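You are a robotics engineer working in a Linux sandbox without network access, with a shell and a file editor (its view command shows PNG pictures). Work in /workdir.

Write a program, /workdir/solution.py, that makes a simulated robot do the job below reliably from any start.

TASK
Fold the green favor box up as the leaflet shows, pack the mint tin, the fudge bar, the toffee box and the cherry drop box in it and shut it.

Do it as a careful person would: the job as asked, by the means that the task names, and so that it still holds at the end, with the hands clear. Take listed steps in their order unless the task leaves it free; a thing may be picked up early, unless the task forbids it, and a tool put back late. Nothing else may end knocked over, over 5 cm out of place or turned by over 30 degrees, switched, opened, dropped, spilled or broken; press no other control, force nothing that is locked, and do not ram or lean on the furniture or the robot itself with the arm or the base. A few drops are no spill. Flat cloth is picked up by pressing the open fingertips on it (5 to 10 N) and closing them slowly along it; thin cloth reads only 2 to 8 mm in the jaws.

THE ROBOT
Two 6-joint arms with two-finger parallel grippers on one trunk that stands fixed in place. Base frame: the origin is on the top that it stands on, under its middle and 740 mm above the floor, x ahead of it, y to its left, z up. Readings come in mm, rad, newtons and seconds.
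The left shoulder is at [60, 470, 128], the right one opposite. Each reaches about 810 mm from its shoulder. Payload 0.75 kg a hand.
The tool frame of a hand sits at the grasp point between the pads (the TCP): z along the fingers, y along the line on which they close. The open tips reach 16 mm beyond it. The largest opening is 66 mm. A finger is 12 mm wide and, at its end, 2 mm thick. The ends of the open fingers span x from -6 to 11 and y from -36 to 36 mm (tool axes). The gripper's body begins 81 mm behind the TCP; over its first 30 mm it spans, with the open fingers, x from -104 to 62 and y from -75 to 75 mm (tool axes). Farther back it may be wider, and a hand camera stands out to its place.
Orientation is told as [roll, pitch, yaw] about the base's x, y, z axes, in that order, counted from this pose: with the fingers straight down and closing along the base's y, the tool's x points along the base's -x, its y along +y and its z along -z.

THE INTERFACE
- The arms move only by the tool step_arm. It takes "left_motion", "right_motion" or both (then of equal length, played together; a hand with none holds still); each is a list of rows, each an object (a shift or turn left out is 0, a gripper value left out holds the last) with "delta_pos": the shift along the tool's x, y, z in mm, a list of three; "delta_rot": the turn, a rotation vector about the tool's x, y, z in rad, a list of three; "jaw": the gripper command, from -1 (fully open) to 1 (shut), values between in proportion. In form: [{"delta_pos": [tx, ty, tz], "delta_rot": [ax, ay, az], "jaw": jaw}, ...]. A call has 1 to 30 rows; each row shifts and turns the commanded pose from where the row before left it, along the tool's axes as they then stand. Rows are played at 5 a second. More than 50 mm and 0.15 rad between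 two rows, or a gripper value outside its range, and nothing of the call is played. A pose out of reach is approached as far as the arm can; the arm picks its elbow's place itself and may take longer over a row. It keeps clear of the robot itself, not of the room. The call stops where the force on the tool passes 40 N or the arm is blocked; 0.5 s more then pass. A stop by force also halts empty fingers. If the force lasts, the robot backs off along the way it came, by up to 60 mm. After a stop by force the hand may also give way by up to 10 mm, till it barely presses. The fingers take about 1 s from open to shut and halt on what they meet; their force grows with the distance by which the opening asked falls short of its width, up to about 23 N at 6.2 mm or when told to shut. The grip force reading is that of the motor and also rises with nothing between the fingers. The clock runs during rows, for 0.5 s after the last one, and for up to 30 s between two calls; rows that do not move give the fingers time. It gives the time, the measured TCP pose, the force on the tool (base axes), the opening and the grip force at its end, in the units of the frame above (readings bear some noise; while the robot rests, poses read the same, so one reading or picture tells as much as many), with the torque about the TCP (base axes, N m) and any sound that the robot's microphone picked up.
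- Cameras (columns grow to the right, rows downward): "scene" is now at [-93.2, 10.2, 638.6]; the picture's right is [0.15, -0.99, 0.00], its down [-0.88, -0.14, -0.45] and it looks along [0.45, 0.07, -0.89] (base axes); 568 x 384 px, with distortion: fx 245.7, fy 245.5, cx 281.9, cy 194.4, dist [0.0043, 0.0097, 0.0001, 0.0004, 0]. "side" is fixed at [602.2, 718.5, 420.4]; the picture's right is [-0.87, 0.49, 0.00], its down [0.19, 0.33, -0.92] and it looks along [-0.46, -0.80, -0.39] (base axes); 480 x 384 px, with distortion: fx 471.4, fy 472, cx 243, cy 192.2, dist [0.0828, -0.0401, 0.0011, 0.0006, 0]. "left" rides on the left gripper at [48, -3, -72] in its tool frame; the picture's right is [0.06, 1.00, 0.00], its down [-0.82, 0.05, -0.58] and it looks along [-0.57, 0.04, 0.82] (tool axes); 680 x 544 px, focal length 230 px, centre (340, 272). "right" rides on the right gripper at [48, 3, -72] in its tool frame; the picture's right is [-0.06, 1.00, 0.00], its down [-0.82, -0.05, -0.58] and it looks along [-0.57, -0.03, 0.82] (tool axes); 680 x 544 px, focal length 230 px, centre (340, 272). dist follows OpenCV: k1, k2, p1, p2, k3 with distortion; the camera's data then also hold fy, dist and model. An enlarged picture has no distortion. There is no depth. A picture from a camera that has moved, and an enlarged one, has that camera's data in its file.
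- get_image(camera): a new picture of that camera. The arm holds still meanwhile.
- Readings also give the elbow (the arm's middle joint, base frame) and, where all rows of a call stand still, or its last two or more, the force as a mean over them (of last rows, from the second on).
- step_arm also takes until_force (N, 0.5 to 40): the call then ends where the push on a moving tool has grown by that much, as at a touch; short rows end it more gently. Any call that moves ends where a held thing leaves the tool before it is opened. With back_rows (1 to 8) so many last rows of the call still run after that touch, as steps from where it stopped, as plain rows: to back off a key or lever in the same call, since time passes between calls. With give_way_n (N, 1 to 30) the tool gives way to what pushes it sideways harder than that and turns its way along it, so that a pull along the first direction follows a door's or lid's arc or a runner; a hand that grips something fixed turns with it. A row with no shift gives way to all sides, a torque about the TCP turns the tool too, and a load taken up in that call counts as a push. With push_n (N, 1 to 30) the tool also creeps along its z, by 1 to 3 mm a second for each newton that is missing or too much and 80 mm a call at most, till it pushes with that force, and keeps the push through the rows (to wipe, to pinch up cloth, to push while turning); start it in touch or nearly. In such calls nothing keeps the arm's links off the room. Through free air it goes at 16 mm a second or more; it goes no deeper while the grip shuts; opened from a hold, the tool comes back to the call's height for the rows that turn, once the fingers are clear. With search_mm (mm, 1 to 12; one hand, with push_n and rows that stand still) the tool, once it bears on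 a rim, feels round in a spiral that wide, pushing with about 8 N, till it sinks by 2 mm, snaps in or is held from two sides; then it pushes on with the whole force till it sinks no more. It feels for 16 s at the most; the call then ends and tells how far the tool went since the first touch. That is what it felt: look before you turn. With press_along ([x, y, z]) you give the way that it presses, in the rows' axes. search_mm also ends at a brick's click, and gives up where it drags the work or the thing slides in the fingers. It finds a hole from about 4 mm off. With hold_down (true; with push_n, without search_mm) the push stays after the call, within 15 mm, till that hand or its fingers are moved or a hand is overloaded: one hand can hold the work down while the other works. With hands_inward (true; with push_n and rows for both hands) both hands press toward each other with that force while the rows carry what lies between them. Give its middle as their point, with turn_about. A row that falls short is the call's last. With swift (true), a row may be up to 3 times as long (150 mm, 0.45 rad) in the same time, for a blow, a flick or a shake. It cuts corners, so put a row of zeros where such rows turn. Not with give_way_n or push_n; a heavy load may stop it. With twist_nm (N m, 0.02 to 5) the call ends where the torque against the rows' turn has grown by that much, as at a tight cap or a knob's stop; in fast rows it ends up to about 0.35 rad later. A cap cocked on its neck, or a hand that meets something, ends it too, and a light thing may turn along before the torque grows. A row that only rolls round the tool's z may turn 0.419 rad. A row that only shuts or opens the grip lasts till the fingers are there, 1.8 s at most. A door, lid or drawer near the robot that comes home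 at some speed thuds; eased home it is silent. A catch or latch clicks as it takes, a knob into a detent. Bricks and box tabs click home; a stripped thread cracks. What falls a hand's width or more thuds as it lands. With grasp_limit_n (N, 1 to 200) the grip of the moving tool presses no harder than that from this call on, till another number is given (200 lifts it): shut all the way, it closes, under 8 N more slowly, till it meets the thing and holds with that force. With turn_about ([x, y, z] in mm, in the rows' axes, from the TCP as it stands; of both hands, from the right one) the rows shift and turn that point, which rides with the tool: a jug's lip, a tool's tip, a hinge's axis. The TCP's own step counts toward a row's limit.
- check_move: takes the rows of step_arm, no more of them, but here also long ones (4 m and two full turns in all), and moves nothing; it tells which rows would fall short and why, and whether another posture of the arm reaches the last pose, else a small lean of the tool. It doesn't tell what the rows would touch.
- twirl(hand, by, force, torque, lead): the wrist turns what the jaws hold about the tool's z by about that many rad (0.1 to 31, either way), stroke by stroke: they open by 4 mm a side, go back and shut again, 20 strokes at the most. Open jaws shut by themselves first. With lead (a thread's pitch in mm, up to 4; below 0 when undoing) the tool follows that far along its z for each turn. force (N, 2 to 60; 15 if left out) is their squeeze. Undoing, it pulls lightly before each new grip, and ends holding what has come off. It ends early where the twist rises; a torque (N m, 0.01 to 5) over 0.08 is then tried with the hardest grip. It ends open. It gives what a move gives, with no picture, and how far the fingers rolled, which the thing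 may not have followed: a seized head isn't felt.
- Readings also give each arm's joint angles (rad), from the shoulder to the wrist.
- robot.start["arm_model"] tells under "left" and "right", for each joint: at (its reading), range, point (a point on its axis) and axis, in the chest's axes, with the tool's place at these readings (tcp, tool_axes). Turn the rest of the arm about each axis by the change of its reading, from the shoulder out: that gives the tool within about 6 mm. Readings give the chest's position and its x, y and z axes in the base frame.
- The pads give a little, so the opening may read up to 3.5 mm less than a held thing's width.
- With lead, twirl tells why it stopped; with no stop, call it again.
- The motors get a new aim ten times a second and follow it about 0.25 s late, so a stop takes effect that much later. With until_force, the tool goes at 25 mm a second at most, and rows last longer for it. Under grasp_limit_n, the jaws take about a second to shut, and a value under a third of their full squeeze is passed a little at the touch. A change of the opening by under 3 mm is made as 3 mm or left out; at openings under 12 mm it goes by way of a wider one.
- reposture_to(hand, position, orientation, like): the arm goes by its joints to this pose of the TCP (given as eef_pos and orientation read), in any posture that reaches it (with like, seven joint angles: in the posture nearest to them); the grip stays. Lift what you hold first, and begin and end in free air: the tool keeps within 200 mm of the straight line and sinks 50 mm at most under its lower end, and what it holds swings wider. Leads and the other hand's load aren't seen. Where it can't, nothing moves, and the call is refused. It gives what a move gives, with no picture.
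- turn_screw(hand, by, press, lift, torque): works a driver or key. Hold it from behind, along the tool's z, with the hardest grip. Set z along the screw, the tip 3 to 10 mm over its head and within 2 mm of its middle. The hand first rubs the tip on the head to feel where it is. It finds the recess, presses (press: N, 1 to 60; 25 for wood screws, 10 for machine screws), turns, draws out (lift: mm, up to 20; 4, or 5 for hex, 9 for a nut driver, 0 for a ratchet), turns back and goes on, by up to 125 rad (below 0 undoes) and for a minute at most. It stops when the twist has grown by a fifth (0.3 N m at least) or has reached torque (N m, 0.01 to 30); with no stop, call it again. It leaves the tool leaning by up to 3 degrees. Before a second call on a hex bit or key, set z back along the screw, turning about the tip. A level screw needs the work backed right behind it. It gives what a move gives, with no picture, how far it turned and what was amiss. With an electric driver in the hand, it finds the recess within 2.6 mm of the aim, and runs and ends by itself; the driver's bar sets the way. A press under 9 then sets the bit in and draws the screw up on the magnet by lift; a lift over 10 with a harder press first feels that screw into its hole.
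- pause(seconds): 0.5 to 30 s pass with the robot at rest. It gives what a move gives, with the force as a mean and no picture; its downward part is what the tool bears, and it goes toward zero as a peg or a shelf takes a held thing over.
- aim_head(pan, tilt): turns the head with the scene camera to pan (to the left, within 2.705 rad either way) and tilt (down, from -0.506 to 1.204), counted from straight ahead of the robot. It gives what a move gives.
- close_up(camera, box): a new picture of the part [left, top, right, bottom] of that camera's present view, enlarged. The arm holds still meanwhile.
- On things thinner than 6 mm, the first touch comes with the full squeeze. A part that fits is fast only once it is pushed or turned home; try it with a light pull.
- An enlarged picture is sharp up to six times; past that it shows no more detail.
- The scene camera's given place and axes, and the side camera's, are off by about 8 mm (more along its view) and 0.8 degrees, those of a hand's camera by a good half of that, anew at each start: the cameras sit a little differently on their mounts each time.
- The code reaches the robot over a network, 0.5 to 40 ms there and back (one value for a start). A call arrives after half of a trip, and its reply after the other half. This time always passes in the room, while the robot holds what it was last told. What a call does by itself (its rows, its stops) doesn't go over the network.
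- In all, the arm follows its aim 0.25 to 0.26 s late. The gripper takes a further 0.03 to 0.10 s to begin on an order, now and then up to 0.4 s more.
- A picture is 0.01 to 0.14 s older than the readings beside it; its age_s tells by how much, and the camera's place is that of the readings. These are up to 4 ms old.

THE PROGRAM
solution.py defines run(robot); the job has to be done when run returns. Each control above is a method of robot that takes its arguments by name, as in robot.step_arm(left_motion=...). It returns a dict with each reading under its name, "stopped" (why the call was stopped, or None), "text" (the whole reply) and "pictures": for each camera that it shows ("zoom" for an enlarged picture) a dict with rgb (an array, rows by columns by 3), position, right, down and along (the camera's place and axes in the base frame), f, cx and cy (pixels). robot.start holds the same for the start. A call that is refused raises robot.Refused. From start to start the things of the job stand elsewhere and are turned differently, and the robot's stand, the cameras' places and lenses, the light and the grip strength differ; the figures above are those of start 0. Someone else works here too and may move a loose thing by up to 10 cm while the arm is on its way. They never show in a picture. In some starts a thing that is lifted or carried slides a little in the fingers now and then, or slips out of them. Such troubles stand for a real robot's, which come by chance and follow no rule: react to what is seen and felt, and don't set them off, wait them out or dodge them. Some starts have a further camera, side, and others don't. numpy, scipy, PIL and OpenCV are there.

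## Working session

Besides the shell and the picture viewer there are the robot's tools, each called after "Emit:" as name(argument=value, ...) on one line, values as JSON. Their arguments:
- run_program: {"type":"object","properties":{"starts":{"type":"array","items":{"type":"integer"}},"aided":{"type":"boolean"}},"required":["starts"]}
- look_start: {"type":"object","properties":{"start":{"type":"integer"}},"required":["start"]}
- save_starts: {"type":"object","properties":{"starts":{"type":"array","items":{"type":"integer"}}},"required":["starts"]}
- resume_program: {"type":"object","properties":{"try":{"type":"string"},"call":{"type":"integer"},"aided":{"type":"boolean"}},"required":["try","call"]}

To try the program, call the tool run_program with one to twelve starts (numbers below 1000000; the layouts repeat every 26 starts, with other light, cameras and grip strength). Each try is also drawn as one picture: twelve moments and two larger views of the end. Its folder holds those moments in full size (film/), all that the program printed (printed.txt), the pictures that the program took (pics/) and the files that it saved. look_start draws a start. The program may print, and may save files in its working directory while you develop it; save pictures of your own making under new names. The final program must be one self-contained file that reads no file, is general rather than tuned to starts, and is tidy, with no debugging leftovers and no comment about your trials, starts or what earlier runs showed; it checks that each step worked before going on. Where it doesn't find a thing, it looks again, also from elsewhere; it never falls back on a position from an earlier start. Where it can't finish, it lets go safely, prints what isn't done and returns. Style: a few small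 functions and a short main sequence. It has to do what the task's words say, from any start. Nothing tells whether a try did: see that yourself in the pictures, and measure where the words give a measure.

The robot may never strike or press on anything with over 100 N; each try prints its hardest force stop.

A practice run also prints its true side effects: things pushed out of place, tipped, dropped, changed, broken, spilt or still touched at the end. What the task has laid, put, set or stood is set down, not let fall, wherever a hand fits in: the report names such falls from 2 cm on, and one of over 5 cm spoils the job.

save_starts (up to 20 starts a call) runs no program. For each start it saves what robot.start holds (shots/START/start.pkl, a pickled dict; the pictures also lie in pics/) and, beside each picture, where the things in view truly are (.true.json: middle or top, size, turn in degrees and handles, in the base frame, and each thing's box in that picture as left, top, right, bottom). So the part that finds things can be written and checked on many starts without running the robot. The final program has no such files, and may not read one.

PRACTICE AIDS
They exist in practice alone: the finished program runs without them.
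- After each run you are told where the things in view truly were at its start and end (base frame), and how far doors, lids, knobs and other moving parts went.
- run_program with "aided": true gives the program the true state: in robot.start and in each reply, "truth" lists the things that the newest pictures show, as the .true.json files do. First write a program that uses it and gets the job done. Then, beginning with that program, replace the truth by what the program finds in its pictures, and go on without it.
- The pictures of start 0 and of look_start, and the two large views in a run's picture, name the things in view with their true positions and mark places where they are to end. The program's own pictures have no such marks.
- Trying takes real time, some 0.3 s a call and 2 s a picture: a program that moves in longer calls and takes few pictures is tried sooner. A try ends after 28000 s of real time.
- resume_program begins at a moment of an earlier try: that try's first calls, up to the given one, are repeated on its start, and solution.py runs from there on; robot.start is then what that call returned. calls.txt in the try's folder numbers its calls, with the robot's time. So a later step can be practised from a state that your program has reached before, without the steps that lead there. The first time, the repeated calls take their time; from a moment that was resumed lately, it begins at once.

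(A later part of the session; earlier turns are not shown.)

Emit:
run_program(starts=[1003,721208,1002,1010,1004,1006,1001,1016], aided=true)

```text
start 1003: the program ran to its end; ended at 560 s after 373 calls; force stops 0; side effects: none; picture: runs/104_start1003/film.png
truly, at the start (base frame, mm): green favor box middle [195.0, -5.0, 2.0], turned 81.0 degrees; mint tin middle [272.0, -214.0, 9.0], turned 153.0 degrees; green favor box inside top [192.0, -4.0, 3.0], turned 81.0 degrees; fudge bar middle [155.0, -314.0, 9.0], turned 8.0 degrees; toffee box middle [312.0, 154.0, 9.0], turned 130.0 degrees; cherry drop box middle [274.0, 250.0, 9.0], turned 166.0 degrees; green favor box right front ear middle [292.0, 94.0, 2.0], turned to -0.0 degrees (shut 90.0, open 0.0); green favor box right outer wall middle [215.0, 114.0, 2.0], turned to -0.0 degrees (shut 90.0, open 0.0); green favor box right wall top middle [220.0, 143.0, 2.0], turned to 0.0 degrees (shut 90.0, open 0.0); green favor box front wall middle [275.0, -18.0, 2.0], turned to 0.0 degrees (shut 90.0, open 0.0); green favor box left front ear middle [255.0, -130.0, 2.0], turned to -0.0 degrees (shut 90.0, open 0.0); green favor box right inner wall middle [225.0, 172.0, 2.0], turned to 0.0 degrees (shut 90.0, open 0.0); green favor box left outer wall middle [176.0, -123.0, 2.0], turned to -0.0 degrees (shut 90.0, open 0.0); green favor box left wall top middle [171.0, -152.0, 2.0], turned to -0.0 degrees (shut 90.0, open 0.0); green favor box left inner wall middle [166.0, -181.0, 2.0], turned to -0.0 degrees (shut 90.0, open 0.0); green favor box right back ear middle [136.0, 120.0, 2.0], turned to 0.0 degrees (shut 90.0, open 0.0)
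truly, at the end (base frame, mm): green favor box middle [235.0, 2.0, 2.0], turned -92.0 degrees; mint tin middle [298.0, -272.0, 9.0], turned 90.0 degrees; green favor box inside top [239.0, 2.0, 3.0], turned -92.0 degrees; fudge bar middle [149.0, -282.0, 9.0], turned 90.0 degrees; toffee box middle [302.0, 450.0, 9.0], turned 88.0 degrees; cherry drop box middle [299.0, 341.0, 9.0], turned -91.0 degrees; green favor box right lid wing middle [324.0, -102.0, 93.0], turned to -1.0 degrees (shut 90.0, open 0.0); green favor box left lid wing middle [330.0, 100.0, 93.0], turned to 0.0 degrees (shut 90.0, open 0.0); green favor box left wall top middle [238.0, 92.0, 55.0], turned to 90.6 degrees (shut 90.0, open 0.0); green favor box right wall top middle [232.0, -89.0, 55.0], turned to 89.7 degrees (shut 90.0, open 0.0); green favor box right back ear middle [263.0, -89.0, 27.0], turned to 89.5 degrees (shut 90.0, open 0.0); green favor box left back ear middle [269.0, 91.0, 27.0], turned to 89.5 degrees (shut 90.0, open 0.0); green favor box left outer wall middle [238.0, 95.0, 28.0], turned to 89.5 degrees (shut 90.0, open 0.0); green favor box right outer wall middle [232.0, -92.0, 28.0], turned to 89.5 degrees (shut 90.0, open 0.0); green favor box left inner wall middle [238.0, 88.0, 28.0], turned to 88.7 degrees (shut 90.0, open 0.0); green favor box right inner wall middle [232.0, -85.0, 29.0], turned to 89.5 degrees (shut 90.0, open 0.0)
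truly, parts that move: green favor box right front ear turns from 90 (shut) to 0 (open) degrees: -0 at the start, -38.4 to 156 on the way, 89.5 at the end; green favor box right outer wall turns from 90 (shut) to 0 (open) degrees: -0 at the start, -0 to 90.5 on the way, 89.5 at the end; green favor box right wall top turns from 90 (shut) to 0 (open) degrees: 0 at the start, 0 to 98.7 on the way, 89.7 at the end; green favor box front wall turns from 90 (shut) to 0 (open) degrees: 0 at the start, 0 to 149.3 on the way, 87.7 at the end; green favor box left front ear turns from 90 (shut) to 0 (open) degrees: -0 at the start, -38.4 to 153.5 on the way, 89.5 at the end; green favor box right inner wall turns from 90 (shut) to 0 (open) degrees: 0 at the start, 0 to 108.2 on the way, 89.5 at the end; green favor box left outer wall turns from 90 (shut) to 0 (open) degrees: -0 at the start, -0 to 90.5 on the way, 89.5 at the end; green favor box left wall top turns from 90 (shut) to 0 (open) degrees: -0 at the start, -0 to 98.5 on the way, 90.6 at the end
Trouble: the fudge bar had to be drawn clear first

start 721208: the program ran to its end; ended at 433 s after 253 calls; force stops 0; side effects: favour box left dust is still touched; picture: runs/104_start721208/film.png
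truly, at the start (base frame, mm): green favor box middle [162.0, 11.0, 2.0], turned 81.0 degrees; mint tin middle [122.0, -286.0, 9.0], turned -12.0 degrees; green favor box inside top [158.0, 11.0, 3.0], turned 81.0 degrees; fudge bar middle [245.0, -244.0, 9.0], turned -134.0 degrees; toffee box middle [2.0, 231.0, 9.0], turned -23.0 degrees; cherry drop box middle [134.0, 340.0, 9.0], turned -162.0 degrees; green favor box left front ear middle [222.0, -114.0, 2.0], turned to -0.0 degrees (shut 90.0, open 0.0); green favor box front wall middle [241.0, -2.0, 2.0], turned to 0.0 degrees (shut 90.0, open 0.0); green favor box right front ear middle [258.0, 110.0, 2.0], turned to -0.0 degrees (shut 90.0, open 0.0); green favor box left outer wall middle [143.0, -108.0, 2.0], turned to -0.0 degrees (shut 90.0, open 0.0); green favor box left wall top middle [139.0, -137.0, 2.0], turned to 0.0 degrees (shut 90.0, open 0.0); green favor box left inner wall middle [134.0, -166.0, 2.0], turned to 0.0 degrees (shut 90.0, open 0.0); green favor box right inner wall middle [190.0, 188.0, 2.0], turned to 0.0 degrees (shut 90.0, open 0.0); green favor box right wall top middle [186.0, 159.0, 2.0], turned to 0.0 degrees (shut 90.0, open 0.0); green favor box right outer wall middle [181.0, 129.0, 2.0], turned to -0.0 degrees (shut 90.0, open 0.0); green favor box right back ear middle [102.0, 135.0, 2.0], turned to 0.0 degrees (shut 90.0, open 0.0)
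truly, at the end (base frame, mm): green favor box middle [179.0, -275.0, 15.0], turned 96.0 degrees; mint tin middle [83.0, -336.0, 9.0], turned -54.0 degrees; green favor box inside top [175.0, -276.0, 16.0], turned 96.0 degrees; fudge bar middle [37.0, -242.0, 9.0], turned -91.0 degrees; toffee box middle [2.0, 231.0, 9.0], turned -23.0 degrees; cherry drop box middle [134.0, 340.0, 9.0], turned -162.0 degrees; green favor box left wall top middle [188.0, -357.0, 81.0], turned to 85.3 degrees (shut 90.0, open 0.0); green favor box front wall middle [233.0, -266.0, 41.0], turned to 88.6 degrees (shut 90.0, open 0.0); green favor box left front ear middle [219.0, -357.0, 53.0], turned to 89.4 degrees (shut 90.0, open 0.0); green favor box left inner wall middle [188.0, -357.0, 55.0], turned to 93.9 degrees (shut 90.0, open 0.0); green favor box left outer wall middle [189.0, -364.0, 55.0], turned to 89.5 degrees (shut 90.0, open 0.0); green favor box left back ear middle [157.0, -364.0, 53.0], turned to 89.4 degrees (shut 90.0, open 0.0); green favor box lid middle [87.0, -272.0, 105.0], turned to -42.4 degrees (shut 90.0, open 0.0); green favor box right front ear middle [200.0, -181.0, 28.0], turned to 92.2 degrees (shut 90.0, open 0.0); green favor box back wall middle [124.0, -278.0, 41.0], turned to 88.6 degrees (shut 90.0, open 0.0); green favor box left lid wing middle [85.0, -367.0, 108.0], turned to -53.1 degrees (shut 90.0, open 0.0)
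truly, parts that move: green favor box left front ear turns from 90 (shut) to 0 (open) degrees: -0 at the start, -59.8 to 154.7 on the way, 89.4 at the end; green favor box front wall turns from 90 (shut) to 0 (open) degrees: 0 at the start, 0 to 155.2 on the way, 88.6 at the end; green favor box right front ear turns from 90 (shut) to 0 (open) degrees: -0 at the start, -59.8 to 158.2 on the way, 92.2 at the end; green favor box left outer wall turns from 90 (shut) to 0 (open) degrees: -0 at the start, -0 to 90.5 on the way, 89.5 at the end; green favor box left wall top turns from 90 (shut) to 0 (open) degrees: 0 at the start, 0 to 99.3 on the way, 85.3 at the end; green favor box left inner wall turns from 90 (shut) to 0 (open) degrees: 0 at the start, 0 to 109.6 on the way, 93.9 at the end; green favor box right inner wall turns from 90 (shut) to 0 (open) degrees: 0 at the start, 0 to 106.7 on the way, 58.8 at the end; green favor box right wall top turns from 90 (shut) to 0 (open) degrees: 0 at the start, 0 to 99.1 on the way, 21.8 at the end
Trouble: injected
Trouble: a move was stopped: stopped in row 29 (right hand): the arm was blocked; the commanded pose is now the measured one

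start 1002: the program ran to its end; ended at 559 s after 335 calls; force stops 0; side effects: none; picture: runs/104_start1002/film.png
truly, at the start (base frame, mm): green favor box middle [171.0, -24.0, 2.0], turned 108.0 degrees; mint tin middle [301.0, -195.0, 9.0], turned 86.0 degrees; green favor box inside top [167.0, -25.0, 3.0], turned 108.0 degrees; fudge bar middle [280.0, -336.0, 9.0], turned -74.0 degrees; toffee box middle [115.0, 266.0, 9.0], turned 100.0 degrees; cherry drop box middle [-1.0, 216.0, 9.0], turned -46.0 degrees; green favor box front wall middle [247.0, 1.0, 2.0], turned to -0.0 degrees (shut 90.0, open 0.0); green favor box right front ear middle [211.0, 109.0, 2.0], turned to -0.0 degrees (shut 90.0, open 0.0); green favor box left inner wall middle [226.0, -194.0, 2.0], turned to 0.0 degrees (shut 90.0, open 0.0); green favor box left front ear middle [281.0, -107.0, 2.0], turned to -0.0 degrees (shut 90.0, open 0.0); green favor box left wall top middle [217.0, -166.0, 2.0], turned to 0.0 degrees (shut 90.0, open 0.0); green favor box left outer wall middle [208.0, -138.0, 2.0], turned to -0.0 degrees (shut 90.0, open 0.0); green favor box right outer wall middle [133.0, 90.0, 2.0], turned to 0.0 degrees (shut 90.0, open 0.0); green favor box right wall top middle [124.0, 119.0, 2.0], turned to 0.0 degrees (shut 90.0, open 0.0); green favor box right inner wall middle [115.0, 147.0, 2.0], turned to 0.0 degrees (shut 90.0, open 0.0); green favor box left back ear middle [131.0, -156.0, 2.0], turned to 0.0 degrees (shut 90.0, open 0.0)
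truly, at the end (base frame, mm): green favor box middle [236.0, 15.0, 2.0], turned -90.0 degrees; mint tin middle [132.0, -241.0, 9.0], turned 89.0 degrees; green favor box inside top [240.0, 15.0, 3.0], turned -90.0 degrees; fudge bar middle [280.0, -336.0, 9.0], turned -74.0 degrees; toffee box middle [294.0, 339.0, 9.0], turned 89.0 degrees; cherry drop box middle [-1.0, 216.0, 9.0], turned -46.0 degrees; green favor box left lid wing middle [327.0, 117.0, 94.0], turned to 0.2 degrees (shut 90.0, open 0.0); green favor box right lid wing middle [328.0, -86.0, 93.0], turned to -0.9 degrees (shut 90.0, open 0.0); green favor box left wall top middle [236.0, 105.0, 54.0], turned to 91.7 degrees (shut 90.0, open 0.0); green favor box left back ear middle [266.0, 105.0, 27.0], turned to 89.5 degrees (shut 90.0, open 0.0); green favor box left outer wall middle [236.0, 109.0, 28.0], turned to 89.5 degrees (shut 90.0, open 0.0); green favor box left inner wall middle [236.0, 101.0, 28.0], turned to 87.6 degrees (shut 90.0, open 0.0); green favor box left front ear middle [205.0, 105.0, 27.0], turned to 89.5 degrees (shut 90.0, open 0.0); green favor box right wall top middle [237.0, -75.0, 54.0], turned to 91.4 degrees (shut 90.0, open 0.0); green favor box right back ear middle [267.0, -75.0, 27.0], turned to 89.5 degrees (shut 90.0, open 0.0); green favor box right outer wall middle [237.0, -78.0, 28.0], turned to 89.5 degrees (shut 90.0, open 0.0)
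truly, parts that move: green favor box front wall turns from 90 (shut) to 0 (open) degrees: -0 at the start, -0 to 147.4 on the way, 88 at the end; green favor box right front ear turns from 90 (shut) to 0 (open) degrees: -0 at the start, -30.5 to 155.1 on the way, 89.5 at the end; green favor box left inner wall turns from 90 (shut) to 0 (open) degrees: 0 at the start, 0 to 110.1 on the way, 87.6 at the end; green favor box left front ear turns from 90 (shut) to 0 (open) degrees: -0 at the start, -30.5 to 154 on the way, 89.5 at the end; green favor box left wall top turns from 90 (shut) to 0 (open) degrees: 0 at the start, 0 to 98.3 on the way, 91.7 at the end; green favor box left outer wall turns from 90 (shut) to 0 (open) degrees: -0 at the start, -0 to 90.5 on the way, 89.5 at the end; green favor box right outer wall turns from 90 (shut) to 0 (open) degrees: 0 at the start, 0 to 90.5 on the way, 89.5 at the end; green favor box right wall top turns from 90 (shut) to 0 (open) degrees: 0 at the start, 0 to 99.2 on the way, 91.4 at the end
Trouble: injected
Trouble: injected

start 1010: the program ran to its end; ended at 470 s after 270 calls; force stops 0; side effects: none; picture: runs/104_start1010/film.png
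truly, at the start (base frame, mm): green favor box middle [155.0, 23.0, 2.0], turned 79.0 degrees; mint tin middle [296.0, -265.0, 9.0], turned 15.0 degrees; green favor box inside top [151.0, 23.0, 3.0], turned 79.0 degrees; fudge bar middle [122.0, -277.0, 9.0], turned 32.0 degrees; toffee box middle [193.0, 320.0, 9.0], turned 40.0 degrees; cherry drop box middle [71.0, 288.0, 9.0], turned 70.0 degrees; green favor box right front ear middle [255.0, 119.0, 2.0], turned to -0.0 degrees (shut 90.0, open 0.0); green favor box left front ear middle [211.0, -104.0, 2.0], turned to -0.0 degrees (shut 90.0, open 0.0); green favor box right wall top middle [184.0, 170.0, 2.0], turned to 0.0 degrees (shut 90.0, open 0.0); green favor box front wall middle [234.0, 7.0, 2.0], turned to 0.0 degrees (shut 90.0, open 0.0); green favor box right inner wall middle [190.0, 198.0, 2.0], turned to 0.0 degrees (shut 90.0, open 0.0); green favor box right outer wall middle [178.0, 140.0, 2.0], turned to -0.0 degrees (shut 90.0, open 0.0); green favor box left outer wall middle [132.0, -95.0, 2.0], turned to -0.0 degrees (shut 90.0, open 0.0); green favor box left wall top middle [127.0, -125.0, 2.0], turned to 0.0 degrees (shut 90.0, open 0.0); green favor box left inner wall middle [121.0, -153.0, 2.0], turned to 0.0 degrees (shut 90.0, open 0.0); green favor box right back ear middle [99.0, 149.0, 2.0], turned to 0.0 degrees (shut 90.0, open 0.0)
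truly, at the end (base frame, mm): green favor box middle [141.0, -148.0, 2.0], turned 45.0 degrees; mint tin middle [296.0, -266.0, 9.0], turned 14.0 degrees; green favor box inside top [138.0, -145.0, 3.0], turned 45.0 degrees; fudge bar middle [120.0, -278.0, 9.0], turned 33.0 degrees; toffee box middle [297.0, 342.0, 9.0], turned 90.0 degrees; cherry drop box middle [71.0, 288.0, 9.0], turned 70.0 degrees; green favor box front wall middle [179.0, -186.0, 28.0], turned to 90.7 degrees (shut 90.0, open 0.0); green favor box right front ear middle [227.0, -106.0, 26.0], turned to 87.1 degrees (shut 90.0, open 0.0); green favor box left front ear middle [98.0, -233.0, 26.0], turned to 89.5 degrees (shut 90.0, open 0.0); green favor box left wall top middle [77.0, -212.0, 55.0], turned to 82.3 degrees (shut 90.0, open 0.0); green favor box right inner wall middle [228.0, -62.0, 66.0], turned to 31.6 degrees (shut 90.0, open 0.0); green favor box left inner wall middle [80.0, -209.0, 29.0], turned to 96.8 degrees (shut 90.0, open 0.0); green favor box left outer wall middle [75.0, -214.0, 28.0], turned to 89.5 degrees (shut 90.0, open 0.0); green favor box right wall top middle [236.0, -54.0, 40.0], turned to 44.7 degrees (shut 90.0, open 0.0); green favor box right outer wall middle [222.0, -68.0, 19.0], turned to 40.9 degrees (shut 90.0, open 0.0); green favor box right back ear middle [184.0, -62.0, 27.0], turned to 87.2 degrees (shut 90.0, open 0.0)
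truly, parts that move: green favor box right front ear turns from 90 (shut) to 0 (open) degrees: -0 at the start, -38.2 to 154.7 on the way, 87.1 at the end; green favor box left front ear turns from 90 (shut) to 0 (open) degrees: -0 at the start, -38.2 to 153.6 on the way, 89.5 at the end; green favor box right wall top turns from 90 (shut) to 0 (open) degrees: 0 at the start, 0 to 98.6 on the way, 44.7 at the end; green favor box front wall turns from 90 (shut) to 0 (open) degrees: 0 at the start, 0 to 149.2 on the way, 90.7 at the end; green favor box right inner wall turns from 90 (shut) to 0 (open) degrees: 0 at the start, 0 to 59.8 on the way, 31.6 at the end; green favor box right outer wall turns from 90 (shut) to 0 (open) degrees: -0 at the start, -0 to 90.5 on the way, 40.9 at the end; green favor box left outer wall turns from 90 (shut) to 0 (open) degrees: -0 at the start, -0 to 90.5 on the way, 89.5 at the end; green favor box left wall top turns from 90 (shut) to 0 (open) degrees: 0 at the start, 0 to 99 on the way, 82.3 at the end
Trouble: injected
Trouble: injected
Trouble: the left hand cannot reach [376. -54.  88.]

start 1004: the program ran to its end; ended at 448 s after 270 calls; force stops 0; side effects: favour box right side is still touched; picture: runs/104_start1004/film.png
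truly, at the start (base frame, mm): green favor box middle [208.0, -30.0, 2.0], turned 90.0 degrees; mint tin middle [233.0, -315.0, 9.0], turned -48.0 degrees; green favor box inside top [204.0, -30.0, 3.0], turned 90.0 degrees; fudge bar middle [142.0, -334.0, 9.0], turned -105.0 degrees; toffee box middle [117.0, 328.0, 9.0], turned -106.0 degrees; cherry drop box middle [78.0, 213.0, 9.0], turned -122.0 degrees; green favor box right front ear middle [287.0, 84.0, 2.0], turned to -0.0 degrees (shut 90.0, open 0.0); green favor box front wall middle [289.0, -29.0, 2.0], turned to 0.0 degrees (shut 90.0, open 0.0); green favor box right outer wall middle [208.0, 90.0, 2.0], turned to -0.0 degrees (shut 90.0, open 0.0); green favor box right wall top middle [207.0, 120.0, 2.0], turned to 0.0 degrees (shut 90.0, open 0.0); green favor box right inner wall middle [207.0, 149.0, 2.0], turned to 0.0 degrees (shut 90.0, open 0.0); green favor box left front ear middle [288.0, -143.0, 2.0], turned to -0.0 degrees (shut 90.0, open 0.0); green favor box left wall top middle [209.0, -180.0, 2.0], turned to 0.0 degrees (shut 90.0, open 0.0); green favor box left inner wall middle [210.0, -209.0, 2.0], turned to 0.0 degrees (shut 90.0, open 0.0); green favor box left outer wall middle [209.0, -150.0, 2.0], turned to -0.0 degrees (shut 90.0, open 0.0); green favor box right back ear middle [128.0, 83.0, 2.0], turned to 0.0 degrees (shut 90.0, open 0.0)
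truly, at the end (base frame, mm): green favor box middle [251.0, -337.0, 64.0], turned 3.0 degrees; mint tin middle [298.0, -316.0, 9.0], turned -89.0 degrees; green favor box inside top [250.0, -333.0, 65.0], turned 3.0 degrees; fudge bar middle [134.0, -390.0, 9.0], turned -120.0 degrees; toffee box middle [117.0, 328.0, 9.0], turned -106.0 degrees; cherry drop box middle [16.0, 233.0, 9.0], turned -89.0 degrees; green favor box right wall top middle [313.0, -332.0, 181.0], turned to 22.9 degrees (shut 90.0, open 0.0); green favor box right inner wall middle [285.0, -332.0, 185.0], turned to 58.4 degrees (shut 90.0, open 0.0); green favor box right back ear middle [302.0, -303.0, 141.0], turned to 90.1 degrees (shut 90.0, open 0.0); green favor box right outer wall middle [318.0, -333.0, 152.0], turned to 56.2 degrees (shut 90.0, open 0.0); green favor box right lid wing middle [267.0, -239.0, 195.0], turned to -1.1 degrees (shut 90.0, open 0.0); green favor box right front ear middle [302.0, -365.0, 144.0], turned to 90.9 degrees (shut 90.0, open 0.0); green favor box back wall middle [233.0, -282.0, 82.0], turned to 89.4 degrees (shut 90.0, open 0.0); green favor box lid middle [191.0, -243.0, 129.0], turned to -44.6 degrees (shut 90.0, open 0.0); green favor box front wall middle [234.0, -391.0, 86.0], turned to 88.6 degrees (shut 90.0, open 0.0); green favor box tuck flap middle [156.0, -189.0, 166.0], turned to 0.2 degrees (shut 90.0, open 0.0)
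truly, parts that move: green favor box right front ear turns from 90 (shut) to 0 (open) degrees: -0 at the start, -30.7 to 155.5 on the way, 90.9 at the end; green favor box front wall turns from 90 (shut) to 0 (open) degrees: 0 at the start, 0 to 147.5 on the way, 88.6 at the end; green favor box right outer wall turns from 90 (shut) to 0 (open) degrees: -0 at the start, -0 to 90.5 on the way, 56.2 at the end; green favor box right wall top turns from 90 (shut) to 0 (open) degrees: 0 at the start, 0 to 98.5 on the way, 22.9 at the end; green favor box right inner wall turns from 90 (shut) to 0 (open) degrees: 0 at the start, 0 to 115.3 on the way, 58.4 at the end; green favor box left front ear turns from 90 (shut) to 0 (open) degrees: -0 at the start, -30.7 to 154.3 on the way, 89.4 at the end; green favor box left wall top turns from 90 (shut) to 0 (open) degrees: 0 at the start, 0 to 98.7 on the way, 81.9 at the end; green favor box left inner wall turns from 90 (shut) to 0 (open) degrees: 0 at the start, 0 to 110 on the way, 97.3 at the end
Trouble: injected
Trouble: a move was stopped: stopped in row 29 (right hand): the arm was blocked; the commanded pose is now the measured one
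Trouble: the left hand cannot reach [ 186. -232.   90.]
Trouble: the left hand cannot reach [ 186. -232.   90.]
Trouble: the left hand cannot reach [ 186. -232.   90.]

start 1006: the program ran to its end; ended at 488 s after 298 calls; force stops 0; side effects: favour box flap is still touched; picture: runs/104_start1006/film.png
truly, at the start (base frame, mm): green favor box middle [190.0, 52.0, 2.0], turned 119.0 degrees; mint tin middle [116.0, -332.0, 9.0], turned -158.0 degrees; green favor box inside top [186.0, 50.0, 3.0], turned 119.0 degrees; fudge bar middle [81.0, -240.0, 9.0], turned 50.0 degrees; toffee box middle [259.0, 279.0, 9.0], turned 176.0 degrees; cherry drop box middle [133.0, 328.0, 9.0], turned 146.0 degrees; green favor box left inner wall middle [277.0, -104.0, 2.0], turned to 0.0 degrees (shut 90.0, open 0.0); green favor box left front ear middle [314.0, -8.0, 2.0], turned to -0.0 degrees (shut 90.0, open 0.0); green favor box left wall top middle [263.0, -79.0, 2.0], turned to 0.0 degrees (shut 90.0, open 0.0); green favor box left outer wall middle [248.0, -53.0, 2.0], turned to -0.0 degrees (shut 90.0, open 0.0); green favor box front wall middle [260.0, 91.0, 2.0], turned to 0.0 degrees (shut 90.0, open 0.0); green favor box right front ear middle [204.0, 190.0, 2.0], turned to -0.0 degrees (shut 90.0, open 0.0); green favor box left back ear middle [176.0, -86.0, 2.0], turned to 0.0 degrees (shut 90.0, open 0.0); green favor box right outer wall middle [131.0, 157.0, 2.0], turned to -0.0 degrees (shut 90.0, open 0.0); green favor box right wall top middle [117.0, 183.0, 2.0], turned to 0.0 degrees (shut 90.0, open 0.0); green favor box right inner wall middle [103.0, 209.0, 2.0], turned to 0.0 degrees (shut 90.0, open 0.0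)
truly, at the end (base frame, mm): green favor box middle [276.0, -255.0, 29.0], turned 135.0 degrees; mint tin middle [108.0, -375.0, 9.0], turned 156.0 degrees; green favor box inside top [273.0, -258.0, 28.0], turned 135.0 degrees; fudge bar middle [80.0, -241.0, 9.0], turned 50.0 degrees; toffee box middle [283.0, 485.0, 9.0], turned -90.0 degrees; cherry drop box middle [244.0, 383.0, 9.0], turned 146.0 degrees; green favor box left wall top middle [320.0, -339.0, 75.0], turned to 83.5 degrees (shut 90.0, open 0.0); green favor box front wall middle [299.0, -232.0, 80.0], turned to 89.2 degrees (shut 90.0, open 0.0); green favor box left front ear middle [349.0, -310.0, 67.0], turned to 89.5 degrees (shut 90.0, open 0.0); green favor box left inner wall middle [327.0, -327.0, 53.0], turned to 95.6 degrees (shut 90.0, open 0.0); green favor box left outer wall middle [332.0, -332.0, 52.0], turned to 89.5 degrees (shut 90.0, open 0.0); green favor box left back ear middle [312.0, -347.0, 35.0], turned to 89.5 degrees (shut 90.0, open 0.0); green favor box lid middle [188.0, -343.0, 62.0], turned to -40.6 degrees (shut 90.0, open 0.0); green favor box back wall middle [233.0, -298.0, 24.0], turned to 89.3 degrees (shut 90.0, open 0.0); green favor box right front ear middle [222.0, -182.0, 67.0], turned to 89.2 degrees (shut 90.0, open 0.0); green favor box right inner wall middle [175.0, -202.0, 85.0], turned to 59.7 degrees (shut 90.0, open 0.0)
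truly, parts that move: green favor box left inner wall turns from 90 (shut) to 0 (open) degrees: 0 at the start, 0 to 108.8 on the way, 95.6 at the end; green favor box left front ear turns from 90 (shut) to 0 (open) degrees: -0 at the start, -44.2 to 149.6 on the way, 89.5 at the end; green favor box left wall top turns from 90 (shut) to 0 (open) degrees: 0 at the start, 0 to 99.2 on the way, 83.5 at the end; green favor box left outer wall turns from 90 (shut) to 0 (open) degrees: -0 at the start, -0 to 90.5 on the way, 89.5 at the end; green favor box front wall turns from 90 (shut) to 0 (open) degrees: 0 at the start, 0 to 150.8 on the way, 89.2 at the end; green favor box right front ear turns from 90 (shut) to 0 (open) degrees: -0 at the start, -44.2 to 156.6 on the way, 89.2 at the end; green favor box left back ear turns from 90 (shut) to 0 (open) degrees: 0 at the start, -41 to 154.1 on the way, 89.5 at the end; green favor box right outer wall turns from 90 (shut) to 0 (open) degrees: -0 at the start, -0 to 90.5 on the way, 50.1 at the end
Trouble: the cherry drop box had to be drawn clear first
Trouble: injected
Trouble: the left hand cannot reach [ 321. -113.   51.]
Trouble: the left hand cannot reach [  99. -245.   90.]

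start 1001: the program ran to its end; ended at 537 s after 315 calls; force stops 0; side effects: none; picture: runs/104_start1001/film.png
truly, at the start (base frame, mm): green favor box middle [226.0, -41.0, 2.0], turned 56.0 degrees; mint tin middle [203.0, -439.0, 9.0], turned -61.0 degrees; green favor box inside top [223.0, -39.0, 3.0], turned 56.0 degrees; fudge bar middle [126.0, -285.0, 9.0], turned 114.0 degrees; toffee box middle [197.0, 299.0, 9.0], turned -112.0 degrees; cherry drop box middle [301.0, 239.0, 9.0], turned -131.0 degrees; green favor box right inner wall middle [327.0, 107.0, 2.0], turned to 0.0 degrees (shut 90.0, open 0.0); green favor box right wall top middle [311.0, 83.0, 2.0], turned to 0.0 degrees (shut 90.0, open 0.0); green favor box right outer wall middle [294.0, 58.0, 2.0], turned to -0.0 degrees (shut 90.0, open 0.0); green favor box right front ear middle [356.0, 8.0, 2.0], turned to -0.0 degrees (shut 90.0, open 0.0); green favor box right back ear middle [225.0, 98.0, 2.0], turned to 0.0 degrees (shut 90.0, open 0.0); green favor box left front ear middle [228.0, -179.0, 2.0], turned to -0.0 degrees (shut 90.0, open 0.0); green favor box front wall middle [293.0, -86.0, 2.0], turned to 0.0 degrees (shut 90.0, open 0.0); green favor box left outer wall middle [159.0, -140.0, 2.0], turned to -0.0 degrees (shut 90.0, open 0.0); green favor box left wall top middle [142.0, -165.0, 2.0], turned to 0.0 degrees (shut 90.0, open 0.0); green favor box right lid wing middle [151.0, 133.0, 2.0], turned to 0.0 degrees (shut 90.0, open 0.0)
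truly, at the end (base frame, mm): green favor box middle [232.0, 3.0, 2.0], turned -90.0 degrees; mint tin middle [203.0, -439.0, 9.0], turned -61.0 degrees; green favor box inside top [236.0, 3.0, 3.0], turned -90.0 degrees; fudge bar middle [126.0, -285.0, 9.0], turned 114.0 degrees; toffee box middle [261.0, 441.0, 9.0], turned -91.0 degrees; cherry drop box middle [302.0, 341.0, 9.0], turned -89.0 degrees; green favor box left lid wing middle [324.0, 104.0, 92.0], turned to 0.2 degrees (shut 90.0, open 0.0); green favor box right lid wing middle [325.0, -98.0, 92.0], turned to -0.6 degrees (shut 90.0, open 0.0); green favor box left wall top middle [232.0, 93.0, 55.0], turned to 89.8 degrees (shut 90.0, open 0.0); green favor box right wall top middle [232.0, -87.0, 54.0], turned to 91.5 degrees (shut 90.0, open 0.0); green favor box left back ear middle [263.0, 93.0, 27.0], turned to 89.5 degrees (shut 90.0, open 0.0); green favor box left outer wall middle [232.0, 97.0, 28.0], turned to 89.5 degrees (shut 90.0, open 0.0); green favor box left inner wall middle [232.0, 90.0, 29.0], turned to 89.4 degrees (shut 90.0, open 0.0); green favor box right back ear middle [263.0, -87.0, 27.0], turned to 89.5 degrees (shut 90.0, open 0.0); green favor box right outer wall middle [232.0, -90.0, 28.0], turned to 89.5 degrees (shut 90.0, open 0.0); green favor box left front ear middle [201.0, 93.0, 27.0], turned to 89.5 degrees (shut 90.0, open 0.0)
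truly, parts that move: green favor box right inner wall turns from 90 (shut) to 0 (open) degrees: 0 at the start, 0 to 109.3 on the way, 87.8 at the end; green favor box right wall top turns from 90 (shut) to 0 (open) degrees: 0 at the start, 0 to 99.3 on the way, 91.5 at the end; green favor box right outer wall turns from 90 (shut) to 0 (open) degrees: -0 at the start, -0 to 90.5 on the way, 89.5 at the end; green favor box right front ear turns from 90 (shut) to 0 (open) degrees: -0 at the start, -36.4 to 155.4 on the way, 89.5 at the end; green favor box right back ear turns from 90 (shut) to 0 (open) degrees: 0 at the start, -76.3 to 152.5 on the way, 89.5 at the end; green favor box left front ear turns from 90 (shut) to 0 (open) degrees: -0 at the start, -36.4 to 153.7 on the way, 89.5 at the end; green favor box front wall turns from 90 (shut) to 0 (open) degrees: 0 at the start, 0 to 148.8 on the way, 88.2 at the end; green favor box left outer wall turns from 90 (shut) to 0 (open) degrees: -0 at the start, -0.1 to 90.5 on the way, 89.5 at the end
Trouble: injected

start 1016: the program ran to its end; ended at 543 s after 331 calls; force stops 0; side effects: none; picture: runs/104_start1016/film.png
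truly, at the start (base frame, mm): green favor box middle [178.0, 5.0, 2.0], turned 67.0 degrees; mint tin middle [254.0, -356.0, 9.0], turned 57.0 degrees; green favor box inside top [174.0, 6.0, 3.0], turned 67.0 degrees; fudge bar middle [26.0, -249.0, 9.0], turned 147.0 degrees; toffee box middle [162.0, 310.0, 9.0], turned 91.0 degrees; cherry drop box middle [306.0, 250.0, 9.0], turned 17.0 degrees; green favor box right front ear middle [295.0, 78.0, 2.0], turned to -0.0 degrees (shut 90.0, open 0.0); green favor box right wall top middle [236.0, 143.0, 2.0], turned to 0.0 degrees (shut 90.0, open 0.0); green favor box right inner wall middle [248.0, 170.0, 2.0], turned to 0.0 degrees (shut 90.0, open 0.0); green favor box right outer wall middle [225.0, 115.0, 2.0], turned to -0.0 degrees (shut 90.0, open 0.0); green favor box front wall middle [252.0, -26.0, 2.0], turned to 0.0 degrees (shut 90.0, open 0.0); green favor box left front ear middle [207.0, -130.0, 2.0], turned to -0.0 degrees (shut 90.0, open 0.0); green favor box right back ear middle [149.0, 140.0, 2.0], turned to 0.0 degrees (shut 90.0, open 0.0); green favor box left outer wall middle [131.0, -106.0, 2.0], turned to -0.0 degrees (shut 90.0, open 0.0); green favor box back wall middle [104.0, 36.0, 2.0], turned to -0.0 degrees (shut 90.0, open 0.0); green favor box left wall top middle [119.0, -133.0, 2.0], turned to 0.0 degrees (shut 90.0, open 0.0)
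truly, at the end (base frame, mm): green favor box middle [234.0, 3.0, 2.0], turned -91.0 degrees; mint tin middle [294.0, -358.0, 9.0], turned 92.0 degrees; green favor box inside top [238.0, 3.0, 3.0], turned -91.0 degrees; fudge bar middle [26.0, -249.0, 9.0], turned 147.0 degrees; toffee box middle [25.0, 264.0, 9.0], turned 91.0 degrees; cherry drop box middle [301.0, 342.0, 9.0], turned 90.0 degrees; green favor box right lid wing middle [324.0, -100.0, 93.0], turned to -1.0 degrees (shut 90.0, open 0.0); green favor box left lid wing middle [328.0, 102.0, 93.0], turned to 0.0 degrees (shut 90.0, open 0.0); green favor box left wall top middle [236.0, 93.0, 55.0], turned to 90.7 degrees (shut 90.0, open 0.0); green favor box right wall top middle [232.0, -88.0, 54.0], turned to 91.4 degrees (shut 90.0, open 0.0); green favor box left back ear middle [266.0, 92.0, 27.0], turned to 89.5 degrees (shut 90.0, open 0.0); green favor box left outer wall middle [236.0, 96.0, 28.0], turned to 89.5 degrees (shut 90.0, open 0.0); green favor box right back ear middle [263.0, -88.0, 27.0], turned to 89.5 degrees (shut 90.0, open 0.0); green favor box right outer wall middle [232.0, -91.0, 28.0], turned to 89.5 degrees (shut 90.0, open 0.0); green favor box left inner wall middle [236.0, 89.0, 28.0], turned to 88.5 degrees (shut 90.0, open 0.0); green favor box right inner wall middle [232.0, -84.0, 28.0], turned to 87.9 degrees (shut 90.0, open 0.0)
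truly, parts that move: green favor box right front ear turns from 90 (shut) to 0 (open) degrees: -0 at the start, -62.8 to 155.4 on the way, 89.5 at the end; green favor box right wall top turns from 90 (shut) to 0 (open) degrees: 0 at the start, 0 to 99.1 on the way, 91.4 at the end; green favor box right inner wall turns from 90 (shut) to 0 (open) degrees: 0 at the start, 0 to 110.2 on the way, 87.9 at the end; green favor box right outer wall turns from 90 (shut) to 0 (open) degrees: -0 at the start, -0 to 90.5 on the way, 89.5 at the end; green favor box front wall turns from 90 (shut) to 0 (open) degrees: 0 at the start, 0 to 156.2 on the way, 88.3 at the end; green favor box left front ear turns from 90 (shut) to 0 (open) degrees: -0 at the start, -62.8 to 153.8 on the way, 89.5 at the end; green favor box right back ear turns from 90 (shut) to 0 (open) degrees: 0 at the start, -68.6 to 151.2 on the way, 89.5 at the end; green favor box left outer wall turns from 90 (shut) to 0 (open) degrees: -0 at the start, -0 to 90.5 on the way, 89.5 at the end
Trouble: injected
```

```bash
cd /workdir; for s in 721208 1010 1002; do echo == $s; sed -n '/^MODE/,$p' runs/104_start$s/log.txt | grep -vE "^   tab (grip|lean)" | cut -c1-210 | grep -A7 -B1 -E "TROUBLE inj|MODE" | head -34; done
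```

```text
== 721208
MODE 2
ear      L -29,-91,23 e1,-1,-4 F-2,0,2 g2 R 55,49,29 e0,1,1 F2,5,-1 g2 |
upright  L -25,-91,19 e1,-1,-3 F1,-1,3 g2 R 55,49,29 e0,1,1 F2,3,0 g2 |
righted  L 5,-89,85 e1,1,0 F1,0,-4 g40 R 55,49,30 e0,1,2 F1,4,0 g2 |
lifted   L 11,-222,8 e-1,0,1 F4,-3,-4 g0 R 55,53,43 e0,2,-2 F2,7,-2 g2 | box=216,-2,15,-182,7 front=82 outer+=2 back=90
up       L 11,-102,72 e-1,0,0 F-2,6,1 g48 R 56,51,27 e0,3,-1 F-2,-7,6 g2 | box=216,-2,2,-182,0 inner-=6 top-=7 front=88 outer-=90 back ear-=90
down     L 11,-73,39 e-1,0,1 F-2,6,3 g48 R 56,50,27 e0,2,-1 F-2,-7,6 g2 | top-=99 inner-=10
gap 44   L 10,-73,21 e-2,1,3 F-3,6,2 g44 R 55,50,27 e0,2,-1 F0,-6,6 g2 | inner-=36
--
gap 30   L 13,-91,6 e1,-1,-2 F-1,2,2 g8 R 12,80,6 e0,-1,-1 F3,10,-3 g31 | box=216,2,2,-182,0 inner+=61 front ear+=89
TROUBLE injected
trouble  L 13,-91,6 e1,-1,-2 F-1,2,2 g8 R 12,80,6 e0,-1,-1 F3,10,-3 g31 |
look BAD [  6.8  -0.9  -9.1   0.6  -6.5 -13.5  -9.6 -16.7 -24. ]
look [67.  73.3 71.2 68.6 73.7 68.7 58.1 62.1 57.9] 0.01 [ 286.4 -190.2 -222. ] {'outer+': 45, 'top+': 45, 'inner+': 45, 'outer-': 45, 'top-': 45, 'inner-': 45}
NOT DONE
STOP stopped in row 29 (right hand): the arm was blocked; the commanded pose is now the measured one
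TROUBLE a move was stopped: stopped in row 29 (right hand): the arm was blocked; the commanded pose is now the measured one
trouble  R 30,59,99 e0,0,0 F0,-2,1 g42 | box=198,-297,69,1,21 mint =83,-336,9,-54 outer+=62 front ear+=93 inner+=107 back ear+=88 top+=13 back=86 wing+=-6 lid=-67 inner-=94
== 1010
MODE 1
ear      L -30,-90,26 e-1,0,-1 F-1,-4,3 g2 R 56,51,28 e1,3,0 F3,6,0 g2 | box=237,0,3,-179,1
upright  L -24,-90,21 e1,0,0 F0,-3,5 g2 R 56,50,28 e1,2,0 F1,4,0 g2 |
righted  L 4,-91,86 e-1,-1,1 F1,1,-4 g40 R 56,51,28 e1,3,0 F2,4,0 g2 |
lifted   L 12,-221,7 e0,1,0 F-2,1,2 g0 R 54,52,45 e-1,1,-1 F2,7,-1 g2 | box=239,-1,18,-180,8 front=81 outer+=3 back=88
up       L 12,-102,74 e0,-1,2 F-4,6,1 g48 R 56,51,26 e1,3,-2 F-1,-8,4 g2 | box=239,-3,2,-181,0 inner-=6 top-=7 front=87 outer-=89 outer+=1
down     L 11,-73,40 e-1,0,2 F-2,7,3 g48 R 56,51,26 e0,3,-2 F-1,-6,4 g2 | top-=98 inner-=10 back ear-=90
gap 44   L 11,-73,22 e-1,1,3 F-2,6,1 g44 R 56,50,26 e0,2,-2 F-1,-5,4 g2 | inner-=37
--
gap 30   L 12,-81,6 e0,0,-1 F3,-10,-4 g29 R 56,49,26 e1,1,-2 F0,0,2 g2 | box=238,0,2,-180,0 inner-=62
TROUBLE injected
trouble  L 12,-81,6 e0,0,-1 F3,-10,-4 g29 R 56,49,26 e1,1,-2 F0,0,2 g2 |
look [77.5 81.9 72.1 81.1 85.4 75.7 90.8 94.9 85.2] 0.73 [ 233.2    1.1 -179.7] {'outer+': 0, 'top+': 1, 'inner+': 1, 'outer-': 48, 'top-': 46, 'inner-': 45}
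NOT DONE
caught   L 12,-97,51 e0,-1,2 F-3,5,2 g49 R 55,49,30 e0,1,2 F1,5,0 g2 | top-=61 inner-=30 outer-=70 back ear-=88
down     L 11,-74,39 e-1,0,2 F-4,6,0 g49 R 56,49,30 e0,1,2 F2,5,1 g2 | inner-=40 top-=79 outer-=82 back=87
gap 44   L 11,-73,21 e-1,1,3 F-2,7,1 g44 R 56,49,30 e0,1,2 F2,5,-1 g2 | inner-=50 outer-=87 top-=88
gap 40   L 10,-75,8 e-2,1,1 F0,-4,4 g40 R 56,49,30 e0,1,2 F1,5,0 g2 | top-=95
--
gap 30   L 12,-90,6 e0,0,-2 F0,2,0 g8 R 11,79,6 e-1,-2,-1 F2,10,-2 g29 | outer-=90 inner+=60
TROUBLE injected
trouble  L 12,-90,6 e0,0,-2 F0,2,0 g8 R 11,79,6 e-1,-2,-1 F2,10,-2 g29 |
look BAD [14.   6.5 -0.9  9.6  2.4 -4.3 10.   3.5 -3. ]
look [72.9 74.8 71.8 74.5 77.7 71.7 61.1 63.4 57.6] 0.05 [ 269.  -172.3 -226.4] {'outer+': 45, 'top+': 45, 'inner+': 45, 'outer-': 46, 'top-': 45, 'inner-': 45}
NOT DONE
TROUBLE the left hand cannot reach [376. -54.  88.]
trouble  R 57,50,26 e2,2,-2 F-1,-6,2 g2 | box=141,-148,2,-45,1 fudge=120,-278,9,33 front=91 front ear+=87 outer+=41 back=88 back ear+=87 inner+=32 inner-=97 top+=45
look BAD [-42.1 -48.9 -55.1 -32.5 -39.  -45.2 -27.6 -34.1 -40.3]
== 1002
MODE 1
ear      L -30,-90,26 e0,0,0 F0,-3,6 g2 R 55,49,30 e-1,1,2 F2,4,0 g2 |
upright  L -25,-90,22 e0,0,0 F0,-2,9 g2 R 55,49,30 e-1,1,2 F1,4,0 g2 |
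righted  L 4,-88,85 e0,2,0 F0,0,-3 g40 R 55,49,31 e-1,1,3 F1,2,1 g2 |
lifted   L 11,-223,7 e-1,-1,0 F4,-3,-4 g0 R 54,53,45 e-2,1,0 F2,8,-2 g2 | box=235,-5,16,-181,7 front=81 outer+=3 back=89
up       L 12,-101,73 e0,1,0 F-4,6,0 g48 R 53,50,29 e-2,2,1 F-2,-8,7 g2 | box=235,-5,2,-182,0 inner-=6 top-=7 front=87 outer-=90 outer+=1
down     L 11,-72,39 e-1,1,2 F-3,6,0 g48 R 53,50,29 e-2,2,1 F-2,-7,8 g2 | top-=97 inner-=10
gap 44   L 10,-72,22 e-2,2,4 F-2,7,2 g44 R 53,50,29 e-2,2,1 F-1,-6,8 g2 | inner-=35
--
gap 30   L 11,-81,5 e-1,0,-2 F3,-10,-3 g30 R 54,49,29 e-2,1,1 F-1,-2,6 g2 | box=234,-3,1,-181,0 inner-=62
TROUBLE injected
trouble  L 11,-81,5 e-1,0,-2 F3,-10,-3 g30 R 54,49,29 e-2,1,1 F-1,-2,6 g2 |
look [77.5 81.8 72.1 81.3 85.5 75.7 91.1 94.9 85.1] 0.72 [ 236.1   -0.4 -180.3] {'outer+': 0, 'top+': 1, 'inner+': 1, 'outer-': 48, 'top-': 46, 'inner-': 45}
NOT DONE
caught   L 12,-96,51 e0,0,1 F-2,6,1 g47 R 55,50,27 e0,2,-1 F3,4,0 g2 | top-=61 inner-=30 outer-=69 front ear-=88
down     L 10,-73,40 e-2,0,3 F-3,7,1 g47 R 55,51,27 e0,3,-1 F2,4,1 g2 | inner-=38 top-=78 outer-=83 back=87
gap 44   L 9,-72,22 e-3,2,4 F-2,6,1 g44 R 55,51,27 e0,3,-1 F2,5,-1 g2 | inner-=50 outer-=87 top-=87
gap 40   L 10,-76,9 e-2,0,2 F0,-3,2 g38 R 55,51,27 e0,3,-1 F2,4,1 g2 | inner-=52 outer-=88 top-=98
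--
gap 30   L 13,-91,6 e1,-1,-2 F-1,1,1 g8 R 13,79,5 e1,-2,-2 F2,9,-3 g30 | inner+=60
TROUBLE injected
trouble  L 13,-91,6 e1,-1,-2 F-1,1,1 g8 R 13,79,5 e1,-2,-2 F2,9,-3 g30 |
look [90.4 83.6 75.1 95.1 88.  79.7 83.9 76.6 68.4] 0.63 [ 232.2   15.9 -179.5] {'outer+': 49, 'top+': 46, 'inner+': 45, 'outer-': 90, 'top-': 88, 'inner-': 92}
NOT DONE
seated   L 12,-90,7 e0,0,-1 F2,-7,0 g8 | box=235,15,2,-181,0 inner-=93 top-=87 front ear+=88
   tab          - 89.5 87.2 93.4 y86.8 z1.9 clicks 2 gaps [8.2, 50.3]
caught   L 12,-91,8 e0,-1,0 F1,-5,0 g8 R 12,94,51 e0,-2,1 F-2,-4,2 g47 | top+=62 inner+=31 outer+=68 back ear+=88
down     L 11,-91,8 e-1,-1,0 F2,-3,0 g8 R 11,72,40 e-1,-1,3 F-2,-7,0 g47 | inner+=37 top+=78 outer+=85
```

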